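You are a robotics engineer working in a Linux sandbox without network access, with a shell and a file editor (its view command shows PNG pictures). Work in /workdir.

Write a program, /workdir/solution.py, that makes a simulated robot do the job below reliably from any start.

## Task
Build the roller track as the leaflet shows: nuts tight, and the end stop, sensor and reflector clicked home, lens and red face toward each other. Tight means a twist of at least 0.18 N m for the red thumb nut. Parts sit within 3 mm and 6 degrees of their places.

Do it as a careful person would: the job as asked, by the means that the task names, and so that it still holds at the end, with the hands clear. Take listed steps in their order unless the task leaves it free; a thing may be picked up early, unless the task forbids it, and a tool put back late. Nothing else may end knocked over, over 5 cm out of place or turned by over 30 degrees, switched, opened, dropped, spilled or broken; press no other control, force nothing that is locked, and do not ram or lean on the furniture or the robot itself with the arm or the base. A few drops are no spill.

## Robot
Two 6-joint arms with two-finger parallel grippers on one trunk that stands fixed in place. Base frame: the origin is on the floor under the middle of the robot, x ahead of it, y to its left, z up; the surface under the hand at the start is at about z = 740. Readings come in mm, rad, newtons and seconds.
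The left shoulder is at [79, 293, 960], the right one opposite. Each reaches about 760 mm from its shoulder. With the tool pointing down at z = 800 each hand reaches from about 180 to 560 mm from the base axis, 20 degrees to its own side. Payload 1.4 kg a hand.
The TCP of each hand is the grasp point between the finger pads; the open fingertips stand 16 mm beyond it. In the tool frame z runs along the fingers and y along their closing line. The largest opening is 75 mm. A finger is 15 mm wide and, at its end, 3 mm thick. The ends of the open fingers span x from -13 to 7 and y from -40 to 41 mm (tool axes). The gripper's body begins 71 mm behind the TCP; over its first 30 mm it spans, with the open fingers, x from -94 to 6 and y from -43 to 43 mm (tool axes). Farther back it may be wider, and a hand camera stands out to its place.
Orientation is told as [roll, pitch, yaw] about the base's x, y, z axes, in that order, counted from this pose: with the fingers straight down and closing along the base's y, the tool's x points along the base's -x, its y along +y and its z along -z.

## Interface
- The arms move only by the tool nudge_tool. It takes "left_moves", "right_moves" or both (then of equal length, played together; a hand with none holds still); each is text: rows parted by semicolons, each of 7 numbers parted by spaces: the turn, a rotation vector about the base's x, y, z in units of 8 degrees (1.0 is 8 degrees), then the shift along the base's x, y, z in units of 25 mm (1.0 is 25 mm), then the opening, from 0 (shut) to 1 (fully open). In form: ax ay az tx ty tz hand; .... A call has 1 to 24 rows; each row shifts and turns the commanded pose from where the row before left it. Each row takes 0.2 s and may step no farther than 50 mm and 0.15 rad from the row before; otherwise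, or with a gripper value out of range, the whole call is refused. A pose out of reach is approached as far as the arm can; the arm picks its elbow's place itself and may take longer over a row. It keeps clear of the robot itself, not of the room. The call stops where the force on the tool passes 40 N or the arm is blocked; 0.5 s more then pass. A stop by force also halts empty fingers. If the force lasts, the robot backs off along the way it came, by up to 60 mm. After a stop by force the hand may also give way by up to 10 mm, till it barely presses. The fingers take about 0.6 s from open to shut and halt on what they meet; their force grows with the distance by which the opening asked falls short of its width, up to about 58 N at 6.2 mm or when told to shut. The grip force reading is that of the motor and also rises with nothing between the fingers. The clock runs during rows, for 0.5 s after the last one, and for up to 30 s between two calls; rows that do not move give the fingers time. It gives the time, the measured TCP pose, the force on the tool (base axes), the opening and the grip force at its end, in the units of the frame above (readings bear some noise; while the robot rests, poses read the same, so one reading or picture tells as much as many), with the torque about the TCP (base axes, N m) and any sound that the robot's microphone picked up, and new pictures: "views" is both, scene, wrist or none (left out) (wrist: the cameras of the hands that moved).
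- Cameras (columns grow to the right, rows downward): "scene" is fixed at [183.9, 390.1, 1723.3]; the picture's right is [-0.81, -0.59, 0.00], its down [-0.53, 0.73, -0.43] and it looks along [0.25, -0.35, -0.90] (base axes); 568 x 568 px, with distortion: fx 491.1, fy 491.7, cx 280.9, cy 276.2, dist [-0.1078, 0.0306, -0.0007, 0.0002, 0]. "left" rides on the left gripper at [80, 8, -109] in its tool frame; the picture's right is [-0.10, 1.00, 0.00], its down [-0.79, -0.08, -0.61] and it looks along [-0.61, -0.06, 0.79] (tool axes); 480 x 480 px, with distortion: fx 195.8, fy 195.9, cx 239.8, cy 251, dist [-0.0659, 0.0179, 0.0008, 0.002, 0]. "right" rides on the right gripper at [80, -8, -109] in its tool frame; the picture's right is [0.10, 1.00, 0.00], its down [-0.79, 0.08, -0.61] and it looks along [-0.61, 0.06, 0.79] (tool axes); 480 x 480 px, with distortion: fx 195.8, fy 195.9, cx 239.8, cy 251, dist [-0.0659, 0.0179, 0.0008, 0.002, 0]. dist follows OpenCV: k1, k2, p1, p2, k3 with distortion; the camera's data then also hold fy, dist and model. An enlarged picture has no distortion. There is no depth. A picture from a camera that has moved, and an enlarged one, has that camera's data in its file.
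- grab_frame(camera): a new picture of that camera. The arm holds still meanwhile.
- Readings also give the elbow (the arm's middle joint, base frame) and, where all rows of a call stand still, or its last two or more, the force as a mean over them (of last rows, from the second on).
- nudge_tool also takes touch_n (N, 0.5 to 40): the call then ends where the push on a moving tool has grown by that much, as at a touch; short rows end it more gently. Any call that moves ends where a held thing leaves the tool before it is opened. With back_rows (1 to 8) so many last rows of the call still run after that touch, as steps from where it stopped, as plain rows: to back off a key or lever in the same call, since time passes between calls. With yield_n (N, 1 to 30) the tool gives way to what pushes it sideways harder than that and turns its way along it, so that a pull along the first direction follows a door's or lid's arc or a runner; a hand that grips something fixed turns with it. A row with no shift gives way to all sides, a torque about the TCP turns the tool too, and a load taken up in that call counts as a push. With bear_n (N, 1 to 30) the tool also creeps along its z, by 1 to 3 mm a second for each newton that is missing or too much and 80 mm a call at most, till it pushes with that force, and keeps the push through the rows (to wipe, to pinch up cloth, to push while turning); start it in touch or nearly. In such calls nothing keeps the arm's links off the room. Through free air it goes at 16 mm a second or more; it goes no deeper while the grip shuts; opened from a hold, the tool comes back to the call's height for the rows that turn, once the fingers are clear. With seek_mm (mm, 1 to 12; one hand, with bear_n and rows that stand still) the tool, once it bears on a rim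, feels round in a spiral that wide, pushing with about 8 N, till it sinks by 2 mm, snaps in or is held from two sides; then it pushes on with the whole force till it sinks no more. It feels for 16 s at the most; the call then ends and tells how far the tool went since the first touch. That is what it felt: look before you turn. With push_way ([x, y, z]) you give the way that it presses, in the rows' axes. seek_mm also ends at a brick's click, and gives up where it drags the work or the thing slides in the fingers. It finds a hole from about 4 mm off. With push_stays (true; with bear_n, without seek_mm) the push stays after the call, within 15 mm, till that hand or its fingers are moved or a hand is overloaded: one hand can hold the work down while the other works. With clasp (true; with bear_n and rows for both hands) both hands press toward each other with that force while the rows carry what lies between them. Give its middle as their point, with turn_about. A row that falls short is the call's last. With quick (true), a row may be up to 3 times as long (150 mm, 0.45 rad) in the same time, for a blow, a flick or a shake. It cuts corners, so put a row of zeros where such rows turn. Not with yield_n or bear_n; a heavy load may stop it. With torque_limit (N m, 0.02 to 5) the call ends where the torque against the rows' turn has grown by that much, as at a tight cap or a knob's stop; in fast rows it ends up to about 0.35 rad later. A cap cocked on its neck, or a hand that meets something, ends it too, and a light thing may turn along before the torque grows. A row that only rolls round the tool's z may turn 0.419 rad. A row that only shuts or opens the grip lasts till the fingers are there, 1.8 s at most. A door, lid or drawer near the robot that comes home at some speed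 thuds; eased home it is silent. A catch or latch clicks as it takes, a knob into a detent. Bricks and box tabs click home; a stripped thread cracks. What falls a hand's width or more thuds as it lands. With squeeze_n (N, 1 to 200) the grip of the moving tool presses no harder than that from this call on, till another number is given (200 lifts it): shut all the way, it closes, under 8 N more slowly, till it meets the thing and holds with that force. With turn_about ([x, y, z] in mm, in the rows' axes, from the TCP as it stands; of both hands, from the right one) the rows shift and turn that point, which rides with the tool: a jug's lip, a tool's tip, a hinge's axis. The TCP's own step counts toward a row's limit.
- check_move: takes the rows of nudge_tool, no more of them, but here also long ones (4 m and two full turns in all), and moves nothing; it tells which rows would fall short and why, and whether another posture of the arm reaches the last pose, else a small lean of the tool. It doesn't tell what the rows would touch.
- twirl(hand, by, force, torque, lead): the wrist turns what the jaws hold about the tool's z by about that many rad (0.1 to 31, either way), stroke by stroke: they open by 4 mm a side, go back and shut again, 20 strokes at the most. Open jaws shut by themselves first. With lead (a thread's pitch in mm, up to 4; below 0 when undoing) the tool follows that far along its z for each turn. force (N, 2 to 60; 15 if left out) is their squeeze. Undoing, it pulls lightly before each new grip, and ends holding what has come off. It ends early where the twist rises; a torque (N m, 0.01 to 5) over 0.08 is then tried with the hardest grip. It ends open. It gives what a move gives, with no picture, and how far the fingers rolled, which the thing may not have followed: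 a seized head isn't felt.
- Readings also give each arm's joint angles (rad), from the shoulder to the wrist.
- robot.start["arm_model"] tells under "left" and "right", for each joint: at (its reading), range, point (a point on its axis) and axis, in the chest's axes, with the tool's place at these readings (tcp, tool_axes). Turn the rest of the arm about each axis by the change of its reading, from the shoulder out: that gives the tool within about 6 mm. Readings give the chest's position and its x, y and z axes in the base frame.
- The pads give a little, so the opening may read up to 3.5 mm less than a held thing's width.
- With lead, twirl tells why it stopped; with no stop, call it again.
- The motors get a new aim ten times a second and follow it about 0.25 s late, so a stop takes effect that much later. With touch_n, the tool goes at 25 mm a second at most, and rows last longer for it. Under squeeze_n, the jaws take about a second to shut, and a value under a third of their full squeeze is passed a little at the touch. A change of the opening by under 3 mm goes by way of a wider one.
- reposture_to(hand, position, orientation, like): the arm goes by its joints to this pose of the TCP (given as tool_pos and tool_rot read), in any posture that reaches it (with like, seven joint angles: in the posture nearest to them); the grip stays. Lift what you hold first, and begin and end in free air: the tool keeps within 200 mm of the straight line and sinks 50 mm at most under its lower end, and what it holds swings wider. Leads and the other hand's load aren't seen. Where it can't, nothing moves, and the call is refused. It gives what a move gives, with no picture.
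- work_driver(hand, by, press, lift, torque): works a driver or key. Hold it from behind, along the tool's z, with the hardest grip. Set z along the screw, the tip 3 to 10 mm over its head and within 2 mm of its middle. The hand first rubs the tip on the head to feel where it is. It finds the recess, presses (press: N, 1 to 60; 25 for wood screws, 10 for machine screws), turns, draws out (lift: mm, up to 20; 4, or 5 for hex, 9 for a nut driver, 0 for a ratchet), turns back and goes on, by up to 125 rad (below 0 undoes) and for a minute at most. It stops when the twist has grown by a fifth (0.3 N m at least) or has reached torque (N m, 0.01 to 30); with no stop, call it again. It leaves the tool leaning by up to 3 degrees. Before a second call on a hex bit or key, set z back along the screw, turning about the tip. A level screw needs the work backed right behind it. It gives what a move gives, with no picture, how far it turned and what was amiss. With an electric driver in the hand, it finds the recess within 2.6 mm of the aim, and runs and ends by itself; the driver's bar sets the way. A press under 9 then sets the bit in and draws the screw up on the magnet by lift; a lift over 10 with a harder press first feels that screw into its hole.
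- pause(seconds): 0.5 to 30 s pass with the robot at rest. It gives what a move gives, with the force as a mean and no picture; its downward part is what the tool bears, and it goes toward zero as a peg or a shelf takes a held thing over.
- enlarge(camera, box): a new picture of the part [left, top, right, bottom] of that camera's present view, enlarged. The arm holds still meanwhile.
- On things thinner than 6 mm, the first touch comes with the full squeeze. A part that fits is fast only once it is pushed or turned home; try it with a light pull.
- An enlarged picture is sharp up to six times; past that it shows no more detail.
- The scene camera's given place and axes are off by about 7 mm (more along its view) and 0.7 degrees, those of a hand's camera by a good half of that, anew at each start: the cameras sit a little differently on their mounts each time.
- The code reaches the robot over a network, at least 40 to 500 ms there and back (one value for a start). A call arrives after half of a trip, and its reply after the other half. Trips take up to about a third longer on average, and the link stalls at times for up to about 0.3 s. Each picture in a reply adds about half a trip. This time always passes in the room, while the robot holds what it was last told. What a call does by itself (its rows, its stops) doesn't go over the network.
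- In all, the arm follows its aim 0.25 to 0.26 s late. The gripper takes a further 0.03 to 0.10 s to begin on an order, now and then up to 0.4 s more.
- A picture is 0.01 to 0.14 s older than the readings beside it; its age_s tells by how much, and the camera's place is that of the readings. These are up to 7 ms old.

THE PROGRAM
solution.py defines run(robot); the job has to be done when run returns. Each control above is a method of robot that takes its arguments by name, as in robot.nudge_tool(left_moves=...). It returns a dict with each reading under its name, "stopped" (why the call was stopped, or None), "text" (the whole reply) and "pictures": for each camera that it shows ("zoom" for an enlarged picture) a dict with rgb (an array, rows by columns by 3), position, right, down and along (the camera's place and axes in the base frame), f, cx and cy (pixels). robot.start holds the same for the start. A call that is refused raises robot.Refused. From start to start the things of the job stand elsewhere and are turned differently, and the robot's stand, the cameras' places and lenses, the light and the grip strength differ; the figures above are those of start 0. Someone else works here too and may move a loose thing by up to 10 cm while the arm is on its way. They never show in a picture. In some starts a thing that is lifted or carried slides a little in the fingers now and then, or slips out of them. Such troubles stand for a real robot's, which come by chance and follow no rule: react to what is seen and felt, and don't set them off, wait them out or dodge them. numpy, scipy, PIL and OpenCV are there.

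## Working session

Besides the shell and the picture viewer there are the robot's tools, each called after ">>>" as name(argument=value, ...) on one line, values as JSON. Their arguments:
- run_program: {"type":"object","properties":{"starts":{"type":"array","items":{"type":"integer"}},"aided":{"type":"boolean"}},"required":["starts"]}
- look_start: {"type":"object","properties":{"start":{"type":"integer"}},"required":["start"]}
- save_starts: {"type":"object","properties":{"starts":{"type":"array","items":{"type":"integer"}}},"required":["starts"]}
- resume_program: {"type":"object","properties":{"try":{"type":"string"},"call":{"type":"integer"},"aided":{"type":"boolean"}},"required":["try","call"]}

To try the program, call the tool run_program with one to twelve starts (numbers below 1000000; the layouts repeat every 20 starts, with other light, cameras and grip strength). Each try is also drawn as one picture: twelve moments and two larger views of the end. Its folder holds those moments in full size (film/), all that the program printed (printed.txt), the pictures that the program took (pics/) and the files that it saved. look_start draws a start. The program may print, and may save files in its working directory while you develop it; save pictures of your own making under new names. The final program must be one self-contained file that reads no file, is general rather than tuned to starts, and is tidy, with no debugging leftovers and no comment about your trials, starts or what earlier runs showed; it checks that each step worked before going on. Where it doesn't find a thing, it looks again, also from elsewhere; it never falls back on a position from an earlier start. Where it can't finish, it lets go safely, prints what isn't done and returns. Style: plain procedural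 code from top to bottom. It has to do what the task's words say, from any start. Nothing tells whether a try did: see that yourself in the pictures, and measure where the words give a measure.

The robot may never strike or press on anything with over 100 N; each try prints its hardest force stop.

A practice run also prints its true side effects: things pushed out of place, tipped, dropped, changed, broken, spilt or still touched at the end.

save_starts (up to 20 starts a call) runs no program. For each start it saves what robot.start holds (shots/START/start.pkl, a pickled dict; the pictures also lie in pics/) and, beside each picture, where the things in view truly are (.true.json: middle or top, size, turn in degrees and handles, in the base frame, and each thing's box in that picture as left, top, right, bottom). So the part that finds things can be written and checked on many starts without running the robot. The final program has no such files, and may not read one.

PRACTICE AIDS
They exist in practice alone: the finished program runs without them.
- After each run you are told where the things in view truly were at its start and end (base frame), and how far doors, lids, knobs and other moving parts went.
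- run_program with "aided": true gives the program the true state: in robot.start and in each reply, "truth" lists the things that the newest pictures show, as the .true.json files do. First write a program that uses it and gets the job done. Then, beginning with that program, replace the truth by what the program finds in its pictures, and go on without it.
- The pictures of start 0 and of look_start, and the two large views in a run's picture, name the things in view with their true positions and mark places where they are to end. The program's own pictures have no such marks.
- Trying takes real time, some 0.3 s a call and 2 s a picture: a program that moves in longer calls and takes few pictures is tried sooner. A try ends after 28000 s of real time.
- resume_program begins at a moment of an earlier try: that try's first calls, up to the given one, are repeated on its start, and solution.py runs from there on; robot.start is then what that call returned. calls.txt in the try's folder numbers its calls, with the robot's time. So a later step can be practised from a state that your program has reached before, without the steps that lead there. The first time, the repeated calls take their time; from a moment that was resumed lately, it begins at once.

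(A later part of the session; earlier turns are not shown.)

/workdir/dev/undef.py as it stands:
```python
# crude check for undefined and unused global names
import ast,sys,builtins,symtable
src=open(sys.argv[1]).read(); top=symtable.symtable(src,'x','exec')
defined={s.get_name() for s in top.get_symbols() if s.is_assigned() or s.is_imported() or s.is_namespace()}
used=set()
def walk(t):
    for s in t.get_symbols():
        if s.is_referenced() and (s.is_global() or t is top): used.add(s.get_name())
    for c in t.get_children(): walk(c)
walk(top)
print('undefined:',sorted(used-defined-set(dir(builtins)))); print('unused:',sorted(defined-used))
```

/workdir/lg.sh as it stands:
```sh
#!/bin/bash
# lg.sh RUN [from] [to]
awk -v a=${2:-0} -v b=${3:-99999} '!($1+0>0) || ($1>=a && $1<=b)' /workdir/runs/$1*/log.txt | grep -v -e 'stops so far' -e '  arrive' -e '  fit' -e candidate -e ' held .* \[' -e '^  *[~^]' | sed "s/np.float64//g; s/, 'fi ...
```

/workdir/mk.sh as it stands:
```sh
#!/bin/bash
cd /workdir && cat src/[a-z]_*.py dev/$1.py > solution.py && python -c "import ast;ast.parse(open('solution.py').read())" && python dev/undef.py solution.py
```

```bash
cd /workdir && W=190 ./lg.sh 037_start117 185 240 | head -50; echo ......; W=190 ./lg.sh 037_start117 590 720 | head -70
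```

```text
 186  270.0 pressed rail 2 [[0.28, 1.22, 60.62], [0.28, 1.33, 60.46]] 4
 188  277.5 rubbed rail 2 [[3.5, 3.5, 61.43], [3.5, 3.32, 61.32]] 6
 191  279.5 pressed rail 2 [[2.62, 3.52, 60.42], [2.62, 2.45, 60.29]] 6
 197  284.6 line rail 2 62.0 [[-1.55, 1.55, -1.28], [-1.52, 1.87, 2.64]]
 201  287.4 line rail 2 62.0 [[0.61, -0.14, -1.21], [0.61, 0.27, 0.23]]
 204  290.2 pressed rail 2 [[0.66, -0.18, 60.65], [0.66, -0.02, 60.51]] 0
 205  295.0 rubbed rail 2 [[-0.32, 0.17, 61.09], [-0.32, -0.77, 61.14]] 4
 208  297.0 pressed rail 2 [[0.76, 0.56, 60.71], [0.76, -0.09, 60.61]] 4
 210  304.5 rubbed rail 2 [[2.53, 2.49, 61.21], [2.53, 3.25, 61.55]] 6
 213  306.5 pressed rail 2 [[2.0, 2.35, 60.78], [2.0, 3.05, 60.55]] 6
 214  308.5 TROUBLE the rail 2 does not go in 
 220  317.0 lookout left [378.35, 23.67, 952.55] [-0.62, 0.62, 0.47]
 223  321.9 CHECKPOINT rail 2 held resume at 221
 229  326.7 line rail 2 62.0 [[-0.96, -0.14, -1.14], [-0.96, -0.77, -0.45]]
 232  329.4 pressed rail 2 [[0.06, -2.45, 46.57], [0.06, -2.96, 46.91]] 0
 235  331.7 home rail 2 0 [[0.07, -2.35, 46.26], [0.07, -2.81, 46.62]]
 239  337.6 home rail 2 1 [[0.19, -2.31, 13.63], [0.2, -2.21, 15.97]]
......
 596  843.0 CALL reposture_to {hand: right, position: [607.9058828221969, -357.56015216081494, 761.1693637045445], like: [-0.11420901632580527, 1.1908692426568646, 0.0, 0.8357468673651386, 0
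 598  845.0 CALL reposture_to {hand: right, position: [600.3589483007909, -352.6879484021761, 750.9729690682984], like: [-0.11420901632580527, 1.1908692426568646, 0.0, 0.874476858454154, 0.9
 600  847.1 CALL reposture_to {hand: right, position: [598.5000758021632, -352.4747205019023, 746.5759622336969], like: [-0.11420901632580527, 1.1908692426568646, 0.0, 0.8921319945563797, 0.
 602  849.1 CALL reposture_to {hand: right, position: [597.3036039530006, -352.24959351928186, 743.7345415267796], like: [-0.11420901632580527, 1.1908692426568646, 0.0, 0.9036342842746107, 0
 602  849.1 miss strip 1 [-2.04, 6.78, -6.26, -0.04, -0.0, 0.01]
 603  850.4 width strip 1 0.0
 613  874.8 guess strip 1 0.8161547412845866 8 [603.99, -419.62, 9.04] [0.01, 1.0, 0.1] 0.7569602130247409 [606.88, -419.94, 2.88] [0.0, 0.99, 0.17]
 613  874.8 guess strip 1 0.8161547412845866 8 [611.23, -421.22, 0.37] [0.0, -0.01, 1.0] 1.1413289110022897 [611.81, -420.77, 1.11] [0.0, -0.13, 0.99]
 613  874.8 FOUND strip 1 True [611.37, -420.79, 739.26] [-0.0, -0.0, 1.0]
 613  874.8 TROUBLE the fingers missed the strip 1 
 613  874.8 drag right strip 1 [611.37, -420.79, 739.26] [-1.0, 0.07, 0.0] 20 19.999999999999993 0.01
 624  914.4 FOUND strip 1 False [611.12, -420.61, 739.19] [-0.0, -0.0, 1.0]
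 632  928.7 touch strip 1 [0.18, 1.75, -0.13, 0.01, 0.0, -0.0] [-0.2, 0.9, 1.4]
 644  954.4 FOUND strip 1 False [590.22, -420.6, 739.42] [-0.0, -0.0, 1.0]
 644  954.4 dragged strip 1 13.94816098990852 [590.22, -420.6, 739.42] 87.07500475657692
 644  954.4 take right strip 1 {pitch: 10, width: 16, opening: 25, loose: 28} [590.22, -420.6, 739.42] 0.25
 651  965.5 CALL reposture_to {hand: right, position: [584.310260524576, -364.72479371072734, 765.263951476911], like: [-0.133856980714035, 1.141459187285138, 0.0, 0.9090495002929097, 0.9680
 657  972.3 miss strip 1 [0.81, -0.04, -0.59, 0.01, 0.01, -0.0]
 658  973.5 width strip 1 15.1
 664  985.0 lookout left [353.54, 34.84, 922.62] [-0.8, 0.46, 0.37]
 667  989.8 CHECKPOINT strip 1 held resume at 665
 673  995.1 line strip 1 28.0 [[1.25, -0.93, 0.41], [1.25, -0.88, -0.02]]
 676  997.8 pressed strip 1 [[-0.25, 1.98, 24.63], [-0.25, 1.75, 24.62]] 0
 677 1001.9 rubbed strip 1 [[-1.63, -1.17, 23.05], [-1.65, 0.3, 21.16]] 4
 680 1003.4 pressed strip 1 [[1.06, 0.03, 13.48], [1.06, -0.25, 13.06]] 4
 683 1005.7 home strip 1 0 [[1.05, 0.1, 12.22], [1.05, -0.42, 12.36]]
 687 1011.5 home strip 1 1 [[0.96, -0.24, 0.25], [0.96, -0.38, 0.61]]
 691 1017.0 FITTED strip 1 True [[0.91, -0.57, 0.04], [0.91, -0.47, 0.27]]
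 691 1017.0 CHECKPOINT strip 1 fitted resume at 690
 691 1017.0 drag right strip 2 [683.22, -437.76, 738.81] [-0.95, 0.32, 0.0] 40 29.00000000000001 0.89
 702 1046.3 guess strip 2 0.6347132683274564 8 [706.78, -531.25, 1.03] [-0.0, 0.08, 1.0] 1.1027600359957936 [707.92, -529.13, 0.51] [-0.01, -0.01, 1.0]
 702 1046.3 guess strip 2 0.6347132683274564 8 [700.53, -527.6, 8.07] [-0.0, 1.0, 0.03] 0.6133786254212303 [700.14, -532.94, 5.24] [-0.01, 0.97, 0.23]
 702 1046.3 guess strip 2 0.6347132683274564 8 [711.34, -531.78, 8.3] [-0.0, -1.0, 0.01] 0.6206746042875897 [711.23, -535.2, 8.41] [-0.01, -0.97, -0.23]
 702 1046.3 FOUND strip 2 True [707.9, -529.38, 738.9] [-0.0, -0.0, 1.0]
 702 1046.3 TROUBLE the strip 2 had moved 
 702 1046.3 drag right strip 2 [707.9, -529.38, 738.9] [-0.96, 0.28, 0.0] 40 50.0 0.16
 709 1066.0 touch strip 2 [2.84, 0.94, 4.41, -0.0, -0.02, -0.0] [0.2, 0.4, 3.1]
 713 1071.7 dragged strip 2 31.165363094764196 [667.01, -517.35, 738.78] 73.33426379741857
 713 1071.7 drag right strip 2 [667.01, -517.35, 738.78] [-0.96, 0.29, 0.0] 40 32.0 1.11
 720 1085.2 CALL reposture_to {hand: right, position: [679.8637608261454, -506.40777959853307, 762.4244395975704], like: [-0.39701745524186294, 1.3990604420406665, 0.0, 0.5607059103456011, 0
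```

```bash
cd /workdir && awk '$1>=584 && $1<=604' runs/037_start117/log.txt | grep -v "  fit " | cut -c1-170; echo; awk '$1>=558 && $1<=585' runs/037_start122/log.txt | grep -v "  fit " | cut -c1-170; cat src/i_handle.py
```

```text
 585  826.1   arrive l free move [-124.  560.  130.] off [-1.8  -0.98  0.18] dq [ -2 -11  11  -4  -4  -3] F [2.  1.3 0.9]
 587  834.6   arrive r free move [ 210.  -99. -132.] off [-1.34 -0.24 -0.34] dq [-1  5 -9 12  1  0] F [-5.3 -0.8  0.2]
 589  836.4   arrive r free move [ -0.  -2. -35.] off [-0.47 -3.98  2.55] dq [ -8   7 -24  21  -2 -15] F [-5.   1.4  1.4]
 591  837.7   arrive r free move [ 0.  4. -3.] off [-0.92  1.33 -2.85] dq [  0  -3  17 -14  -7   2] F [-4.2  1.5  1.6]
 592  838.7   arrive r free move [ 1. -1.  0.] off [-2.18  0.31 -1.97] dq [ 0  3  2  4  0 -1] F [-7.7  1.1  0.3]
 593  839.7   arrive r free move [ 2. -0.  4.] off [-0.71 -0.04 -4.1 ] dq [ 0  6  4 -7  1 -2] F [-5.9  0.8 -1.1]
 594  840.7   arrive r free move [ 1. -0.  4.] off [-1.05 -0.31 -3.3 ] dq [0 6 0 0 3 4] F [ 0.6  0.6 -1.4]
 595  842.1   arrive r free move [  3.   1. -10.] off [ 6.08 -2.33  8.78] dq [ -2  -5 -22   5   1   2] F [-2.3 -0.6  2. ]
 596  843.0 CALL reposture_to {'hand': 'right', 'position': [607.9058828221969, -357.56015216081494, 761.1693637045445], 'like': [-0.11420901632580527, 1.1908692426568646
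 597  844.2   arrive r free move [-6.  2. -8.] off [ 6.61 -1.47  8.24] dq [  0  -8 -14  -4   2   0] F [ 6.6 -1.8  5.4]
 598  845.0 CALL reposture_to {'hand': 'right', 'position': [600.3589483007909, -352.6879484021761, 750.9729690682984], 'like': [-0.11420901632580527, 1.1908692426568646,
 599  846.2   arrive r free move [-7.  1. -8.] off [ 6.54 -1.08  7.7 ] dq [  0  -5 -17  -2   0   0] F [ 6.  -1.9  6.7]
 600  847.1 CALL reposture_to {'hand': 'right', 'position': [598.5000758021632, -352.4747205019023, 746.5759622336969], 'like': [-0.11420901632580527, 1.1908692426568646,
 601  848.3   arrive r free move [-7.  1. -8.] off [ 6.24 -1.46  7.21] dq [  0 -10  -5 -12   3   1] F [ 4.4 -0.8  8.1]
 602  849.1 CALL reposture_to {'hand': 'right', 'position': [597.3036039530006, -352.24959351928186, 743.7345415267796], 'like': [-0.11420901632580527, 1.1908692426568646
 602  849.1 miss strip 1 [-2.04, 6.78, -6.26, -0.04, -0.0, 0.01]
 603  850.4 width strip 1 0.0

 558  994.3 FITTED strip 1 True [[1.06, -0.51, 0.2], [1.06, -0.99, 0.42]]
 558  994.3 CHECKPOINT strip 1 fitted resume at 557
 558  994.3 drag right strip 2 [756.19, -445.05, 737.44] [-0.91, 0.41, 0.0] 40 47.0 1.89
 559 1000.0   arrive l free move [-61. 390.  44.] off [-1.45 -0.28 -2.96] dq [-4  1 11 -6 -3  3] F [-2.3 -2.  -2. ]
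 561 1009.8   arrive r free move [ 259. -328.  -41.] off [ 0.2  -1.41  3.55] dq [ -2   5 -28  25   1   3] F [-4.2  0.6  0.5]
 563 1012.1   arrive r free move [  4.   0. -31.] off [-1.21 -1.22 -2.34] dq [ -2   8 -11  10  -2   3] F [ 3.3 -0.9  0.4]
 565 1013.8   arrive r free move [2. 0. 2.] off [-0.95  3.31 -3.57] dq [ 4 -5 19 -8 -2  0] F [ 1.8  0.  -0.9]
 566 1015.0   arrive r free move [ 1. -3.  2.] off [ 1.64 -0.5   1.22] dq [  0  18 -37  14   0   2] F [ 1.2 -0.3 -0.2]
 567 1016.2   arrive r free move [-1.  0. -2.] off [-3.77  0.66 -6.13] dq [  0 -30  77 -36   1   0] F [-5.3  1.5 -0.1]
 568 1017.6   arrive r free move [ 3. -1.  8.] off [-3.66  0.71 -6.97] dq [  0  19 -30  36   1  -5] F [-0.3 -0.3  0.9]
 569 1018.6 CALL reposture_to {'hand': 'right', 'position': [740.1184609763008, -457.6467124743751, 740.896242513553], 'like': [-0.24901728330292697, 1.5575011905999496, 
 570 1021.3 CALL nudge_tool {'right_moves': 7} -> stopped in row 7 (right hand): the arm was blocked (hand on something outside); the commanded pose is now the measured o
 570 1021.3 TROUBLE the arm did not get there: stopped in row 7 (right hand): the arm was blocked (hand on something outside); the commanded pose is now the measured one 
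 571 1022.6 CALL nudge_tool {'right_moves': 2} -> None | stops so far: 1 ['stops so far']
 571 1022.6   arrive r push move [0. 0. 0.] off [-1.43  0.29 -0.67] dq [  0 -34  73 -39   0   2] F [0.5 0.  1. ]
 572 1025.0 CALL nudge_tool {'right_moves': 7} -> None | stops so far: 1 ['stops so far']
 572 1025.0   arrive r free move [ 0. -0. 30.] off [-5.42  1.03 -8.07] dq [ 0 -2 12 20  0  0] F [ 9.4 -2.5 -3.3]
 573 1026.0 CALL reposture_to {'hand': 'right', 'position': [752.0929526960897, -462.4405865644328, 783.1894504094375], 'like': [-0.25680621753977556, 1.4712650472963316,
 573 1026.0 drag right strip 2 [760.51, -446.3, 737.43] [-0.91, 0.42, 0.0] 40 50.0 1.39
 574 1029.2 CALL nudge_tool {'right_moves': 7} -> None | stops so far: 1 ['stops so far']
 574 1029.2   arrive r free move [ 0. -0. 15.] off [-2.   -0.5  -8.01] dq [-1 10  4 -5  0 -3] F [ 2.2  0.  -1.4]
 575 1030.2 CALL reposture_to {'hand': 'right', 'position': [753.9236447183317, -458.9094462008279, 797.9182424821875], 'like': [-0.24601525313160558, 1.3844297167937563,
 577 1032.4 CALL nudge_tool {'right_moves': 5} -> None | stops so far: 1 ['stops so far']
 577 1032.4   arrive r free move [ -2.  -1. -25.] off [1.28 0.5  4.81] dq [ 2 -7 -3  5  2  1] F [-1.  -1.1  1.7]
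 579 1034.1 CALL nudge_tool {'right_moves': 2} -> None | stops so far: 1 ['stops so far']
 579 1034.1   arrive r free move [-2. -0. -2.] off [-1.95  0.4  -4.59] dq [0 4 2 5 1 3] F [ 4.  -1.5  0.5]
 580 1035.3 CALL nudge_tool {'right_moves': 2} -> None | stops so far: 1 ['stops so far']
 580 1035.3   arrive r free move [ 2. -1.  3.] off [-0.93  0.14 -2.15] dq [ 1 -1 10 -7  3  2] F [-0.6  0.4  0.8]
 581 1037.1 CALL nudge_tool {'right_moves': 5} -> None | stops so far: 1 ['stops so far']
 581 1037.1   arrive r push move [  1.  -0. -14.] off [ 1.58 -0.83  4.61] dq [-1 -5 -1 -3 -2 -5] F [-5.7  1.6  4.6]
 581 1037.1 touch strip 2 [1.58, -0.83, 4.61, -0.0, -0.01, 0.0] [-5.7, 1.6, 4.6]
 582 1040.3 CALL nudge_tool {'right_moves': 12} -> None | stops so far: 1 ['stops so far']
 582 1040.3   arrive r push move [-38.  18.  -5.] off [ 2.8  -2.06  2.57] dq [ -2   4  -4 -17   1   5] F [ 5.7 -2.3  1.2]
 583 1041.5 CALL nudge_tool {'right_moves': 2} -> None | stops so far: 1 ['stops so far']
 583 1041.5   arrive r push move [0. 0. 0.] off [ 1.   -0.24  1.28] dq [ 0  1 -4  1  0  2] F [-0.5  0.   0.2]
 584 1043.7 CALL nudge_tool {'right_moves': 7} -> None | stops so far: 1 ['stops so far']
 584 1043.7   arrive r free move [ 0.  0. 40.] off [-0.32 -0.14 -5.21] dq [ 0 12 -5 -1  1  0] F [ 6.7 -1.3 -2.5]
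 585 1043.7 dragged strip 2 31.59201201316182 [719.37, -428.13, 737.42] 64.50792982904663
 585 1043.7 take right nut 2 {'pitch': 30, 'width': 25.4, 'opening': 37.4, 'loose': 37.4, 'final': True, 'cost': 0.36} [649.53, -316.03, 737.43] 0.1
# ---------------------------------------------------------------- taking up and setting down

WEIGHTS = {'rail': 1.6, 'steel': 2.0, 'orange': 0.5, 'strip': 0.6, 'nut': 0.1, 'sensor': 0.2, 'reflector': 0.2, 'stop': 0.3}


def look(hand, *names):
    """Measures things with a hand's camera.  Tells whether the last one is as expected (None if out of sight)."""
    view = snap(hand)
    return [measure(view, name) for name in names][-1]


def landmarks():
    return ['plate'] + [name for name in session['fitted'] if kind_of(name) in ('rail', 'strip')]


def check_place(hand, name):
    """Makes sure that a thing is where it was.  One that is in a stand need only look roughly right, and steel not even that."""
    stand, view, here = frames[name]['parent'], snap(hand), where(hand)
    stands = stand != 'table' and measure(view, stand)
    seen = measure(view, name, slacks=() if stands else (4, 10))
    if seen or stands and (seen is None or kind_of(name) == 'steel' or try_fit(view, name)['share'] > 0.35):
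        return
    if find_again(name if stands or stand == 'table' else stand):
        raise Trouble(f'the {name} had moved')
    travel(hand, here)


def make_out(name):
    """Finds which way the sensor's lens or the reflector's red face looks, if that is not known yet."""
    if name not in ('sensor', 'reflector') or name in session['faced'] or has_fallen(name):
        return
    hand, poses = viewpoints(apply(where(name), (0, 0, 66)), 3)
    turns, scores, loosely = np.arange(0, 360, 30), np.zeros(12), (2, 2, 1, 0.01, 0.01, 0.15)
    for pose in poses:
        travel(hand, pose)
        check_place(hand, name)
        view, start, parent = zoom(hand, name), frames[name]['pose'], frames[name]['parent']
        for k, turn in enumerate(turns):
            put(name, parent, start @ rot_z(turn), loosely)
            fit = try_fit(view, name)
            scores[k] += likeness(view, frames[name]['model'], fit['pose'], YELLOW if name == 'sensor' else RED) + 0.2 * fit['share']
        note('facing', name, scores)
        put(name, parent, start @ rot_z(turns[scores.argmax()]), loosely)
        measure(view, name)
        scores = np.roll(scores, -scores.argmax())
        if scores[0] > 0.12 + max(0.5, *scores[3:10]):
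            break
    session['faced'].add(name)


def fingertips(T):
    return apply(T, [(x, 0, 16) for x in (-5.3, 5.7)])


def carry(hand, name):
    """From now on the hand holds this thing, or none."""
    arms[hand].update(holds=name, weight=WEIGHTS[kind_of(name)] if name else 0.0, loaded=True)


def take_up(hand, name, grip):
    """Takes a thing up and measures how it sits in the fingers."""
    def goal(height):
        return out_of(where(name) @ grip['taken'], height)

    over = apply(where(name), frames[name]['model']['points'])[:, 2].max() + 5 - fingertips(goal(0))[:, 2].min()
    leeway = (grip['opening'] - grip['width']) / 2
    note('take', hand, name, {k: v for k, v in grip.items() if k not in ('taken', 'held')}, where(name)[:3, 3], strain(hand, goal(0)))
    travel(hand, raised(hand, goal(over), 35), grip['opening'])
    check_place(hand, name)
    slide(hand, goal(over))
    check_place(hand, name)
    settle(hand, goal(over), [(0, 0, 12)], max(0.9, leeway / 3))
    slide(hand, goal(0), 8)
    settle(hand, goal(0), [(0, 0, 12)], 1.5, upright=1, tries=3)
    note('miss', name, gap(inverse(goal(0)) @ where(hand), np.eye(4)))
    set_fingers({hand: 0}, squeeze_n=200)
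    note('width', name, arms[hand]['width'])
    if abs(arms[hand]['width'] - grip['width'] + 0.7) > (2.4 if grip['final'] else 4.2):
        set_fingers({hand: grip['opening']})
        slide(hand, raised(hand, goal(over), 20))
        frames[name]['model'] = None
        find_again(name)
        raise Trouble(f'the fingers missed the {name}')
    in_stand = frames[name]['parent'] != 'table'
    arms[hand].update(grip=grip, origin=(frames[name]['parent'], frames[name]['pose']))
    tie(name, hand)
    frames[name]['pose'] = inverse(grip['held']) @ grip['taken'] @ frames[name]['pose']
    confine(name, inverse(grip['held']), (1, 0, 1, 0, 1, 0))
    doubt(name, (0.4, 0.3, 0.4, 0.012, 0.015, 0.008))
    carry(hand, name)
    if in_stand:
        slide(hand, shift(0, 0, 14) @ where(hand), 5)
    slide(hand, raised(hand, where(hand), 25), 8)
    look_at_held(hand)


def look_at_held(hand, *others):
    """Measures other things and then the held thing, which may have slid.

    A wide search would be misled by the reflections on steel, and by a post, whose tilt hardly shows from here."""
    name, view = arms[hand]['holds'], snap(hand)
    for thing in others:
        measure(view, thing)
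    doubt(name, 0.15 * SLIDING)
    measure(view, name, slacks=() if kind_of(name) in ('steel', *POSTS) else (4, 10))
    note('held', name, relative(name, hand))


def post_lookout(hand, pose, points):
    """Brings the other hand to where it can watch points of the held thing as that comes to this pose.

    Where glare keeps it from making out the place, it goes to another side."""
    name, lookout, tool, targets, dazzled = arms[hand]['holds'], other(hand), tool_for(hand, pose), apply(pose, points), []
    model = frames[name]['model']
    taken = np.vstack([skeleton(hand, joints_for(hand, T)) for T in (tool, where(hand), raised(hand, tool, 60))]
                      + [apply(pose, model['points'][::40])])
    for goal in lookouts(hand, tool, arm_bodies(hand, joints_for(hand, tool)) + [(model, shift(0, 0, 4) @ pose)], targets):
        side = unit(apply(goal, (80, 0, -109)) - targets.mean(0))
        way = np.linspace(true_joints(lookout), joints_for(lookout, goal), 5)[1:]
        if any(side @ bad > 0.92 for bad in dazzled) or min(distance_matrix(skeleton(lookout, q), taken).min() for q in way) < 145:
            continue
        note('lookout', lookout, goal[:3, 3], side)
        follow({lookout: route(lookout, goal)})
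        look(lookout, *landmarks())
        view = zoom(lookout, name, pose)
        seen = [view and measure(view, thing) for thing in landmarks()]
        if seen[0] is not False or seen.count(True) > 1 or len(dazzled) == 2:
            return
        dazzled.append(side)
        note('DAZZLED', seen)


def look_across(hand, name):
    """Measures a thing on the plate, enlarged, with the other hand's camera."""
    view = zoom(other(hand), name)
    return view and [measure(view, thing) for thing in landmarks() + [name]][-1]


def inspect(hand):
    """Measures the held thing against the plate with both hands' cameras."""
    look_at_held(hand, *landmarks())
    look_across(hand, arms[hand]['holds'])


def tool_for(hand, pose, height=0):
    """The tool's pose that has the held thing so high over this pose."""
    return shift(0, 0, height) @ pose @ inverse(relative(arms[hand]['holds'], hand))


def let_go(hand, parent):
    name = arms[hand]['holds']
    carry(hand, None)
    relax([hand])
    tie(name, parent)
    set_fingers({hand: arms[hand]['grip']['loose']})
    doubt(name, (1, 1, 1, 0.01, 0.01, 0.01))
    clear = out_of(where(hand), 20)
    follow({hand: line(hand, where(hand), clear) + line(hand, clear, raised(hand, clear, 25))}, 10)


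def check_lying(hand, name):
    """Measures a thing that the hand has just left; one that was not upright may now lie any way."""
    if has_fallen(name):
        frames[name]['model'] = None
    if has_fallen(name) or not look(hand, name):
        find_again(name)


def set_down(hand, pose):
    name = arms[hand]['holds']
    note('park', name, pose[:3, 3], yaw_of(pose), pose[2, :3])
    place = inverse(where('plate')) @ pose
    travel(hand, raised(hand, tool_for(hand, pose), 30))
    look_at_held(hand, *landmarks())
    if aloft(name, pose):
        line_up(hand, place, [(0, 0, 0)], 5, 1.8)
        pose = where('plate') @ place
    else:
        slide(hand, tool_for(hand, pose, 5))
    for depth in (0, 6, 12):
        slide(hand, tool_for(hand, pose, -depth), 4, force=-2 * UP)
        note('landed', name, gap(where(name), pose))
        if where(name)[2, 3] > pose[2, 3] - depth - 4:
            break
    let_go(hand, 'table')
    lay(name, inverse(where('table')) @ pose)
    check_lying(hand, name)


def park(hand):
    """Sets down what a hand holds, wherever there is room."""
    plan = parking(arms[hand]['holds'], [(0, hand, arms[hand]['grip'])])
    if not plan:
        raise Trouble(f"there is no room for the {arms[hand]['holds']}")
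    set_down(hand, plan[2])


def empty_hands():
    for hand in HANDS:
        if arms[hand]['holds']:
            park(hand)


def misses(name, place, points):
    """How far points of a thing are from where they belong, in the plate's axes."""
    return apply(relative(name, 'plate'), points) - apply(place, points)


def line_up(hand, place, points, height, tolerance):
    """Holds the thing so high over its place on the plate that the points are over theirs."""
    name = arms[hand]['holds']
    for _ in range(4):
        goal = tool_for(hand, where('plate') @ place, height)
        if np.linalg.norm(gap(goal, where(hand))[:3]) > 6:
            slide(hand, goal)
        settle(hand, goal, apply(relative(name, hand), points), tolerance, tries=3)
        inspect(hand)
        miss = misses(name, place, points) - height * UP
        note('line', name, height, miss)
        if np.linalg.norm(miss * (1, 1, 0.3), axis=1).max() < 1.3 * tolerance:
            return


def drag(hand, name, tool, way, length):
    """Draws a thing a stroke nearer, with the shut fingertips or a held strip behind it, or the fingertips on top of it."""
    touch, stick = inverse(where(name)) @ tool, arms[hand]['holds']
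    on_top = fingertips(tool)[:, 2].min() > apply(where(name), frames[name]['model']['points'])[:, 2].max()
    note('drag', hand, name, where(name)[:3, 3], way, length, np.degrees(np.arccos(-tool[2, 2])), strain(hand, tool))

    def goal(height):
        return shift(0, 0, height) @ where(name) @ touch

    travel(hand, raised(hand, goal(0), 45), 0)
    check_place(hand, name)
    slide(hand, goal(16))
    check_place(hand, name)
    settle(hand, goal(16), [(0, 0, 16)] + ([apply(inverse(tool), where(name)[:3, 3])] if stick else []), 1.8)
    force = -UP * (0.2 if stick else 5 if on_top else 0.5 + 2 * (tool[2, 2] > -0.75))
    slide(hand, goal(0), 5, force)
    note('touch', name, gap(where(hand), goal(0)), arms[hand]['force'])
    slide(hand, shift(*length * way) @ goal(0), 7, force - 0.4 * force[2] * way)
    moved = (where(hand) - goal(0))[:3, 3] @ way - 5
    relax([hand])
    slide(hand, raised(hand, where(hand), 40))
    lay(name, shift(*moved * way) @ frames[name]['pose'])
    doubt(name, (5, 5, 0, 0, 0, 0.05))
    check_lying(hand, name)
    note('dragged', name, moved, where(name)[:3, 3], yaw_of(where(name)))
```

```bash
cd /workdir && python final.py && python dev/undef.py solution.py; python - <<'E'
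import ast
src=open('/workdir/solution.py').read(); t=ast.parse(src)
for f in ast.walk(t):
    if isinstance(f,ast.FunctionDef):
        st={n.id for n in ast.walk(f) if isinstance(n,ast.Name) and isinstance(n.ctx,ast.Store)}|{a.arg for a in f.args.args}
        ld={n.id for n in ast.walk(f) if isinstance(n,ast.Name) and isinstance(n.ctx,ast.Load)}
        if st-ld-{'_'}: print(f.name, st-ld-{'_'})
E
grep -n "#" solution.py | grep -v "# ------" | cut -c1-170; cat src/b_kin.py src/d_vision.py
```

```text
2654 lines; longest 151
undefined: []
unused: ['run']
197:# In the plate's frame x runs toward the end stop and y away from the label; z starts at the table.
249:    add_tube(model, (-51.7, 0, 0), (51.7, 0, 0), 9, colour, sides=colour != GREY)    # steel mirrors what is beside it
358:SWELL = 0.3    # by so many pixels blur may make a thing look fatter or thinner
545:        local = profile[rows[:, None], window] ** 2.6    # blur is even in linear light
624:# frames: for each name its parent, its pose there, its model and its six places in the covariance.
625:# A hand's pose follows from the joint readings, their backlash, steady offsets and a passing wobble.
1153:    for q in across[:-1]:    # where the hand would hang lower than at the ends, the shoulder lifts it
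1207:    merits += np.random.default_rng(session['views']).uniform(0, 0.15, len(poses))    # a second look comes from elsewhere
1221:# For each kind: the colours and the height of its top, that top's size, and the turns to try.
1284:    if GREY in colours and 'plate' in things():    # on the plate, steel shows by its shading alone
1519:        if tried and kind_of(name) == 'steel' and tried[0][2, 2] > 0.85:    # among grey things its edges tell little
1718:# For things that have fallen over: further grips, tilts from which they drop upright, and tilts halfway to upright.
2375:# For each kind: the points of it that have to meet their places, the height at which they go in, and how well to aim.
2383:TIGHT = 0.36    # N m as read: the asked twist and the most that the joints' friction adds
2611:        except (Trouble, ValueError) as trouble:    # the latter from a fit that has nothing to go on
# ---------------------------------------------------------------- arm kinematics

JOINT_LOW = np.array([-2.583, -1.536, 0.26, -1.536, 0.035, -2.059])
JOINT_HIGH = np.array([3.019, 2.059, 3.054, 1.536, 3.107, 2.059])
TOOL_DOWN = rot_y(180)


def chain(hand, q):
    """The tool's pose, and a point on each joint's axis with that axis."""
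    s = -SIDE[hand]
    links = ((shift(60, 300 * SIDE[hand], 960), 2, s, 0), (shift(20, 0, 0), 1, 1, 0), (shift(0, 0, 264), 1, 1, 0),
             (shift(-60, 0, 245), 1, 1, 0), (shift(0, 0, 74), 0, s, np.pi / 2), (np.eye(4), 2, s, 0))
    T, points, axes = np.eye(4), [], []
    for (link, axis, sign, zero), angle in zip(links, q):
        T = T @ link @ spin(axis, sign * (angle - zero))
        points.append(T[:3, 3])
        axes.append(sign * T[:3, axis])
    return T @ shift(44, 0, 166.3), np.array(points), np.array(axes)


def forward(hand, q):
    return chain(hand, q)[0]


def jacobian(hand, q):
    T, points, axes = chain(hand, q)
    return T, np.vstack([np.cross(axes, T[:3, 3] - points).T, axes.T])


def joints_for(hand, T):
    """Joint angles for a tool pose or a stack of them; the arm is stretched toward one out of reach."""
    s = -SIDE[hand]
    x, y, z, place = (T[..., :3, k] for k in range(4))
    wrist = place - 44 * x - 166.3 * z - (60, 300 * SIDE[hand], 960)
    heading = np.arctan2(wrist[..., 1], wrist[..., 0])
    cos, sin = np.cos(heading), np.sin(heading)
    pitch = np.arctan2(cos * z[..., 0] + sin * z[..., 1], -z[..., 2])
    yaw = np.arcsin(np.clip(cos * z[..., 1] - sin * z[..., 0], -1, 1))
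    unrolled = -np.stack([np.cos(pitch) * cos, np.cos(pitch) * sin, np.sin(pitch)], -1)
    roll = np.arctan2(-(unrolled * y).sum(-1), (unrolled * x).sum(-1))
    out, up = np.hypot(wrist[..., 0], wrist[..., 1]) - 20 - 74 * np.sin(pitch), wrist[..., 2] + 74 * np.cos(pitch)
    fore, bent = np.hypot(60, 245), np.arctan2(60, 245)
    elbow = np.arccos(np.clip((out ** 2 + up ** 2 - 264 ** 2 - fore ** 2) / (2 * 264 * fore), -1, 1))
    shoulder = np.arctan2(out, up) - np.arctan2(fore * np.sin(elbow), 264 + fore * np.cos(elbow))
    return np.stack([s * heading, shoulder, elbow + bent, np.pi - pitch - shoulder - elbow - bent, np.pi / 2 - s * yaw, s * roll], -1)


# ---------------------------------------------------------------- pictures

SWELL = 0.3    # by so many pixels blur may make a thing look fatter or thinner


def ramp(x, low, high):
    return np.clip((x - low) / (high - low), 0, 1)


def log_colours(rgb):
    """Greenness, warmth and brightness of each pixel."""
    r, g, b = np.moveaxis(np.log(rgb.astype(np.float32) + 5), -1, 0)
    return g - (r + b) / 2, r - b, (r + g + b) / 3


def colour_cast(picture):
    """The camera's cast, told by the green table that fills much of the picture."""
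    green, warm, light = log_colours(cv2.blur(picture['rgb'], (5, 5)))
    table = (green > 0.125) & (green < 0.45) & (np.abs(warm) < 0.5) & (light > 3.9)
    for _ in range(3):
        middle = np.median(green[table]), np.median(warm[table])
        table = (np.abs(green - middle[0]) < 0.06) & (np.abs(warm - middle[1]) < 0.1) & (light > 3.9)
    return middle[0] - 0.195, middle[1] + 0.09


def make_view(picture, cast):
    """A picture with its lens data and a soft map for each colour of the kit."""
    rgb = picture['rgb'].astype(np.float32)
    green, warm, light = log_colours(cv2.GaussianBlur(rgb, (0, 0), 0.8))
    green, warm = green - cast[0], warm - cast[1]
    maps = np.zeros((HAND + 1,) + green.shape, np.float32)
    maps[GREEN] = ramp(green, 0.06, 0.15) * ramp(warm, -0.75, -0.4) * ramp(warm, 0.6, 0.3)
    table = (maps[GREEN] > 0.9) & (light > 3.8)
    light = light - (np.percentile(light[table], 70) if table.sum() > 3000 else 4.6)
    dull = ramp(np.abs(warm), 0.6, 0.35) * ramp(green, -0.25, -0.15)
    maps[BLACK] = ramp(light, -0.45, -0.9) * dull * ramp(green, 0.22, 0.12)
    maps[GREEN] *= 1 - maps[BLACK]
    maps[BLUE] = ramp(warm, -0.35, -0.9)
    strong = ramp(warm, 0.45, 1.0)
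    hue = green / np.maximum(warm, 0.3)
    maps[YELLOW] = strong * ramp(hue, 0.14, 0.26)
    maps[RED] = ramp(warm, 0.3, 0.8) * ramp(hue, -0.08, -0.22)
    maps[ORANGE] = strong * ramp(hue, 0.26, 0.14) * ramp(hue, -0.22, -0.08) * ramp(warm, 0.7, 1.1)
    maps[WOOD] = ramp(warm, 0.12, 0.25) * ramp(warm, 1.0, 0.7) * ramp(np.abs(green - 0.03), 0.16, 0.08)
    maps[GREY] = ramp(np.abs(green), 0.15, 0.06) * ramp(np.abs(warm), 0.35, 0.2) * ramp(light, -0.9, -0.45)
    return {'rgb': rgb, 'maps': maps, 'light': light, 'f': np.array([picture['f'], picture.get('fy', picture['f'])]),
            'centre': np.array([picture['cx'], picture['cy']]), 'dist': np.array(picture.get('dist', np.zeros(5)), float),
            'size': np.array(green.shape[::-1])}


def distort(xy, dist):
    k1, k2, p1, p2, k3 = dist
    x, y = xy[..., 0], xy[..., 1]
    r2 = x * x + y * y
    gain = 1 + r2 * (k1 + r2 * (k2 + r2 * k3))
    return np.stack([x * gain + 2 * p1 * x * y + p2 * (r2 + 2 * x * x), y * gain + p1 * (r2 + 2 * y * y) + 2 * p2 * x * y], -1)


def project(view, points):
    """Pixels of points that are given in the camera's frame."""
    xy = np.clip(points[..., :2] / np.maximum(points[..., 2:], 1e-3), -3, 3)
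    return distort(xy, view['dist']) * view['f'] + view['centre']


def rays(view, pixels):
    seen = (np.asarray(pixels, float) - view['centre']) / view['f']
    xy = seen.copy()
    for _ in range(12 if view['dist'].any() else 0):
        xy = xy + 0.9 * (seen - distort(xy, view['dist']))
    return unit(np.concatenate([xy, np.ones(xy.shape[:-1] + (1,))], -1))


def inside(view, pixels, margin=3):
    return np.all((pixels > margin) & (pixels < view['size'] - 1 - margin), axis=-1)


def lookup(image, pixels):
    pixels = pixels.astype(np.float32)
    return cv2.remap(image, pixels[..., 0], pixels[..., 1], cv2.INTER_LINEAR, borderMode=cv2.BORDER_REPLICATE)


def cast_rays(directions, bodies):
    """What rays from the camera hit first: distance, colour, surface normal and body number.

    bodies are pairs of a model and its pose in the camera's frame."""
    count = len(directions)
    depth, colour = np.full(count, 1e6), np.full(count, NOTHING)
    normal, owner = np.zeros((count, 3)), np.full(count, -1)
    for number, (model, T) in enumerate(bodies):
        origin, local = inverse(T)[:3, 3], directions @ T[:3, :3]
        for solid in model['solids']:
            to_centre = solid['centre'] - origin
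            along = local @ to_centre
            near = np.nonzero((to_centre @ to_centre - along ** 2 < solid['reach'] ** 2) & (along > -solid['reach']))[0]
            if not len(near):
                continue
            d = local[near]
            if 'planes' in solid:
                n, offset = solid['planes'][:, :3], solid['planes'][:, 3]
                slope = d @ n.T
                t = -(n @ origin + offset) / np.where(np.abs(slope) < 1e-9, 1e-9, slope)
                entries = np.where(slope < 0, t, -1e9)
                face = entries.argmax(1)
                enter, leave = entries.max(1), np.where(slope >= 0, t, 1e9).min(1)
                faces, shades = n[face], solid['colours'][face]
            else:
                axis = solid['axis']
                slope, height = d @ axis, to_centre @ axis
                slope = np.where(np.abs(slope) < 1e-9, 1e-9, slope)
                flat, centre = d - slope[:, None] * axis, to_centre - height * axis
                a, b = np.maximum((flat ** 2).sum(1), 1e-12), flat @ centre
                root = b * b - a * (centre @ centre - solid['radius'] ** 2)
                width = np.sqrt(np.maximum(root, 0)) / a
                cap, wall = height / slope - solid['half'] / np.abs(slope), b / a - width
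                enter = np.maximum(cap, wall)
                leave = np.where(root > 0, np.minimum(height / slope + solid['half'] / np.abs(slope), b / a + width), -1)
                faces = np.where((cap > wall)[:, None], -np.sign(slope)[:, None] * axis, unit(flat * wall[:, None] - centre))
                shades = np.full(len(d), solid['colour'])
            hit = (enter < leave) & (enter > 0) & (enter < depth[near])
            rows = near[hit]
            depth[rows], colour[rows], owner[rows] = enter[hit], shades[hit], number
            normal[rows] = faces[hit] @ T[:3, :3].T
    return depth, colour, normal, owner


def edge_samples(view, model, T, others, spacing):
    """Points on those edges of the model that the camera sees, with the colour on either side and the side that is outside."""
    points, tangents = [model['points']], [model['tangents']]
    eye = inverse(T)[:3, 3]
    for a, b, radius in model['tubes']:
        axis, length = unit(b - a), np.linalg.norm(b - a)
        out = eye - a - ((eye - a) @ axis) * axis
        lean = radius / max(np.linalg.norm(out), radius)
        along = np.arange(0.7, length - 0.5)[:, None]
        for sign in (1, -1):
            points.append(a + along * axis + radius * (lean * unit(out) + sign * np.sqrt(1 - lean ** 2) * np.cross(axis, unit(out))))
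            tangents.append(np.tile(axis, (len(along), 1)))
    points, tangents = np.vstack(points), np.vstack(tangents)
    seen = apply(T, points)
    pixels = project(view, seen)
    step = project(view, apply(T, points + 0.1 * tangents)) - pixels
    length = np.where((seen[:, 2] > 10) & inside(view, pixels, 5), 10 * np.linalg.norm(step, axis=1), 0)
    keep = np.nonzero(np.diff(np.floor(np.cumsum(np.minimum(length, spacing)) / spacing), prepend=0) > 0)[0]
    points, tangents, seen, pixels = points[keep], tangents[keep], seen[keep], pixels[keep]
    across = unit(step[keep])[:, ::-1] * [-1, 1]
    probes = pixels + np.array([-2.5, -0.3, 0.3, 2.5])[:, None, None] * across
    depth, colour, normal, owner = cast_rays(rays(view, probes).reshape(-1, 3), [(model, T)] + others)
    depth, colour, owner = (a.reshape(4, -1) for a in (depth, colour, owner))
    normal = normal.reshape(4, -1, 3)
    distance = np.linalg.norm(seen, axis=1)
    slack = 1.5 + 4 * distance / view['f'][0]
    clear = (depth[1:3].min(0) > distance - slack) & (depth[1:3].max(0) > distance - 0.5 * slack) & (owner[1:3] == 0).any(0)
    clear &= (colour[0] == colour[1]) & (colour[2] == colour[3]) & (colour != HAND).all(0)
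    flat = ((normal[0] * normal[1]).sum(1) > 0.5) & ((normal[2] * normal[3]).sum(1) > 0.5)
    crease = flat & (((normal[1] * normal[2]).sum(1) < 0.8) | (np.abs(depth[1] - depth[2]) > 2 * slack))
    good = clear & ((colour[1] != colour[2]) | (crease & (colour[1] != GREEN) & (colour[1] != BLACK)))
    colour = np.where(np.isin(colour[1:3], (MARK, NOTHING)).any(0), MARK, colour[1:3])
    outside = (owner[1] == 0).astype(float) - (owner[2] == 0)
    return points[good], tangents[good], colour[0][good], colour[1][good], outside[good]


def colour_steps(view, places, before, after):
    """How much each place has of the colour before an edge rather than the colour after it."""
    value = np.zeros(places.shape[:2], np.float32)
    for colours, sign in ((before, 1), (after, -1)):
        for colour in np.unique(colours):
            rows = colours == colour
            value[rows] += sign * lookup(view['maps'][colour], places[rows])
    return value


def find_edges(view, pixels, across, before, after, reach):
    """For each sample the offset (pixels) to the matching edge of the picture, and a weight."""
    span = int(reach) + 5
    offsets = np.arange(-span, span + 0.1, 0.5)
    places = pixels[:, None] + offsets[None, :, None] * across[:, None]
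    sideways = 1.2 * across[:, None, ::-1] * [1, -1]
    profile = sum(lookup(view['rgb'], places + k * sideways) for k in (-1, 0, 1)) / 3
    value = colour_steps(view, places, before, after)
    step = sum(np.roll(value, k, 1) - np.roll(value, -k, 1) for k in (2, 4, 6)) / 3
    contrast = np.linalg.norm(np.roll(profile, -3, 1) - np.roll(profile, 3, 1), axis=2)
    same = before == after
    step = np.minimum(step, 1.2) * ramp(contrast, 3, 15) + 0.15 * ramp(contrast, 0, 150) * (step > 0.3)
    step[same] = 0.6 * contrast[same] / (contrast[same] + 12) if reach <= 3 else 0
    step = np.where(np.abs(offsets) <= reach, step * (1 - 0.35 * (offsets / reach) ** 2), 0)
    best, rows = step.argmax(1), np.arange(len(pixels))
    strength = step[rows, best]
    for _ in range(2):
        window = np.clip(best[:, None] + np.arange(-5, 6), 0, len(offsets) - 1)
        local = profile[rows[:, None], window] ** 2.6    # blur is even in linear light
        slope = (np.diff(local, axis=1) * unit(local[:, -1] - local[:, 0])[:, None]).sum(2)
        slope = np.maximum(slope - 0.3 * slope.max(1, keepdims=True), 0) + 1e-6
        found = offsets[best] + (slope * np.arange(-2.25, 2.3, 0.5)).sum(1) / slope.sum(1)
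        best = np.clip(np.round((found + span) * 2).astype(int), 0, len(offsets) - 1)
    return found, ramp(strength, 0.2, 0.6) * np.where(same, 0.5, 1) * inside(view, pixels + found[:, None] * across)


def edge_rows(view, T, points, tangents):
    """Pixels and normals of edge samples, and how a nudge of the body moves each along its normal."""
    seen = apply(T, points)
    pixels = project(view, seen)
    slopes = np.stack([project(view, seen + 0.01 * axis) - pixels for axis in np.eye(3)], -1) / 0.01
    across = unit(np.einsum('nij,nj->ni', slopes, tangents @ T[:3, :3].T))[:, ::-1] * [-1, 1]
    linear = np.einsum('ni,nij->nj', across, slopes)
    return pixels, across, np.hstack([linear, np.cross(seen - T[:3, 3], linear)])


def best_slide(view, pixels, across, before, after, reach):
    """The shift in the picture that best lays the model's outline on the colours."""
    rows = np.nonzero(before != after)[0]
    rows = rows[::max(1, len(rows) // 150)]
    stride = max(1.5, reach / 16)
    grid = np.mgrid[-16:17, -16:17].reshape(2, -1).T * stride
    grid = grid[np.linalg.norm(grid, axis=1) <= reach]
    score = 0
    for sign in (-1, 1):
        places = (pixels[rows] + sign * (1.5 + stride) * across[rows])[:, None] + grid
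        score = score - sign * (colour_steps(view, places, before[rows], after[rows]) * inside(view, places, 0)).mean(0)
    return grid[np.argmax(score * (1 - 0.3 * (grid ** 2).sum(1) / reach ** 2))]


def fit_model(view, model, guess, spread, others):
    """Fits a model's pose in the camera's frame, from a guess with the covariance spread.

    Gives the pose, the information that the picture alone holds about it, the middle and the number of the
    samples on the outline, the share of them that was found, that share for the worst way of moving,
    and which samples of holes and marks were found."""
    T, prior = guess, np.linalg.inv(spread)
    spacing = np.clip(len(model['points']) * view['f'][0] / np.linalg.norm(T[:3, 3]) / 150, 2.5, 4)
    failed = {'pose': guess, 'information': np.zeros((6, 6)), 'middle': guess[:3, 3], 'count': 0, 'share': 0.0, 'support': 0.0, 'marks': []}
    points, tangents, before, after, outside = edge_samples(view, model, T, others, spacing)
    if (before != after).sum() < 8:
        return failed
    pixels, across, J = edge_rows(view, T, points, tangents)
    doubt = 2.5 * np.sqrt(np.mean(np.einsum('ni,ij,nj->n', J, spread, J)))
    if doubt > 5:
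        slide = best_slide(view, pixels, across, before, after, min(1.3 * doubt, 130))
        weight = 20 / len(J) / max(1.5, doubt / 12) ** 2
        T = nudged(T, np.linalg.solve(weight * J.T @ J + prior, weight * J.T @ (across @ slide)))
    for reach in [r for r in (24, 16, 11, 8) if r < 0.6 * doubt] + [6, 4, 3, 2.5, 2]:
        if reach not in (4, 2.5):
            points, tangents, before, after, outside = edge_samples(view, model, T, others, spacing)
        if (before != after).sum() < 8:
            return failed
        pixels, across, J = edge_rows(view, T, points, tangents)
        found, weight = find_edges(view, pixels, across, before, after, reach)
        noise = max(0.35, reach / 6)
        base = weight * min(spacing / 8, 60 / max(weight.sum(), 1)) / noise ** 2
        miss = found
        for width in (3, 2, 1.5, 1, 1):
            w = base / (1 + (miss / (1.5 * noise * width)) ** 2) ** 2
            swell = w * outside / (w @ outside ** 2 + 1 / SWELL ** 2)
            weighed = J * w[:, None] - np.outer(swell, (w * outside) @ J)
            H = weighed.T @ J
            d = np.linalg.solve(H + prior, weighed.T @ found + prior @ gap(guess, T))
            miss = found - J @ d - outside * (swell @ (found - J @ d))
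        T = nudged(T, d)
    outline = before != after
    matched = (weight > 0.3) & (np.abs(miss) < 1.2)
    told = outline | (before == MARK)
    floor = 3 * np.diag(np.repeat((J ** 2).mean(0).reshape(2, 3).sum(1), 3))
    support = eigh(J[told & matched].T @ J[told & matched] + floor, J[told].T @ J[told] + floor, eigvals_only=True)[0]
    return {'pose': T, 'information': H, 'middle': apply(T, points).mean(0), 'count': int(outline.sum()),
            'share': matched[outline].mean(), 'support': support, 'marks': matched[before == MARK]}
```

```bash
cd /workdir && cp solution.py tmp/final_037.py && ./mk.sh s4
```

```text
undefined: []
unused: ['sigmas_of']
```

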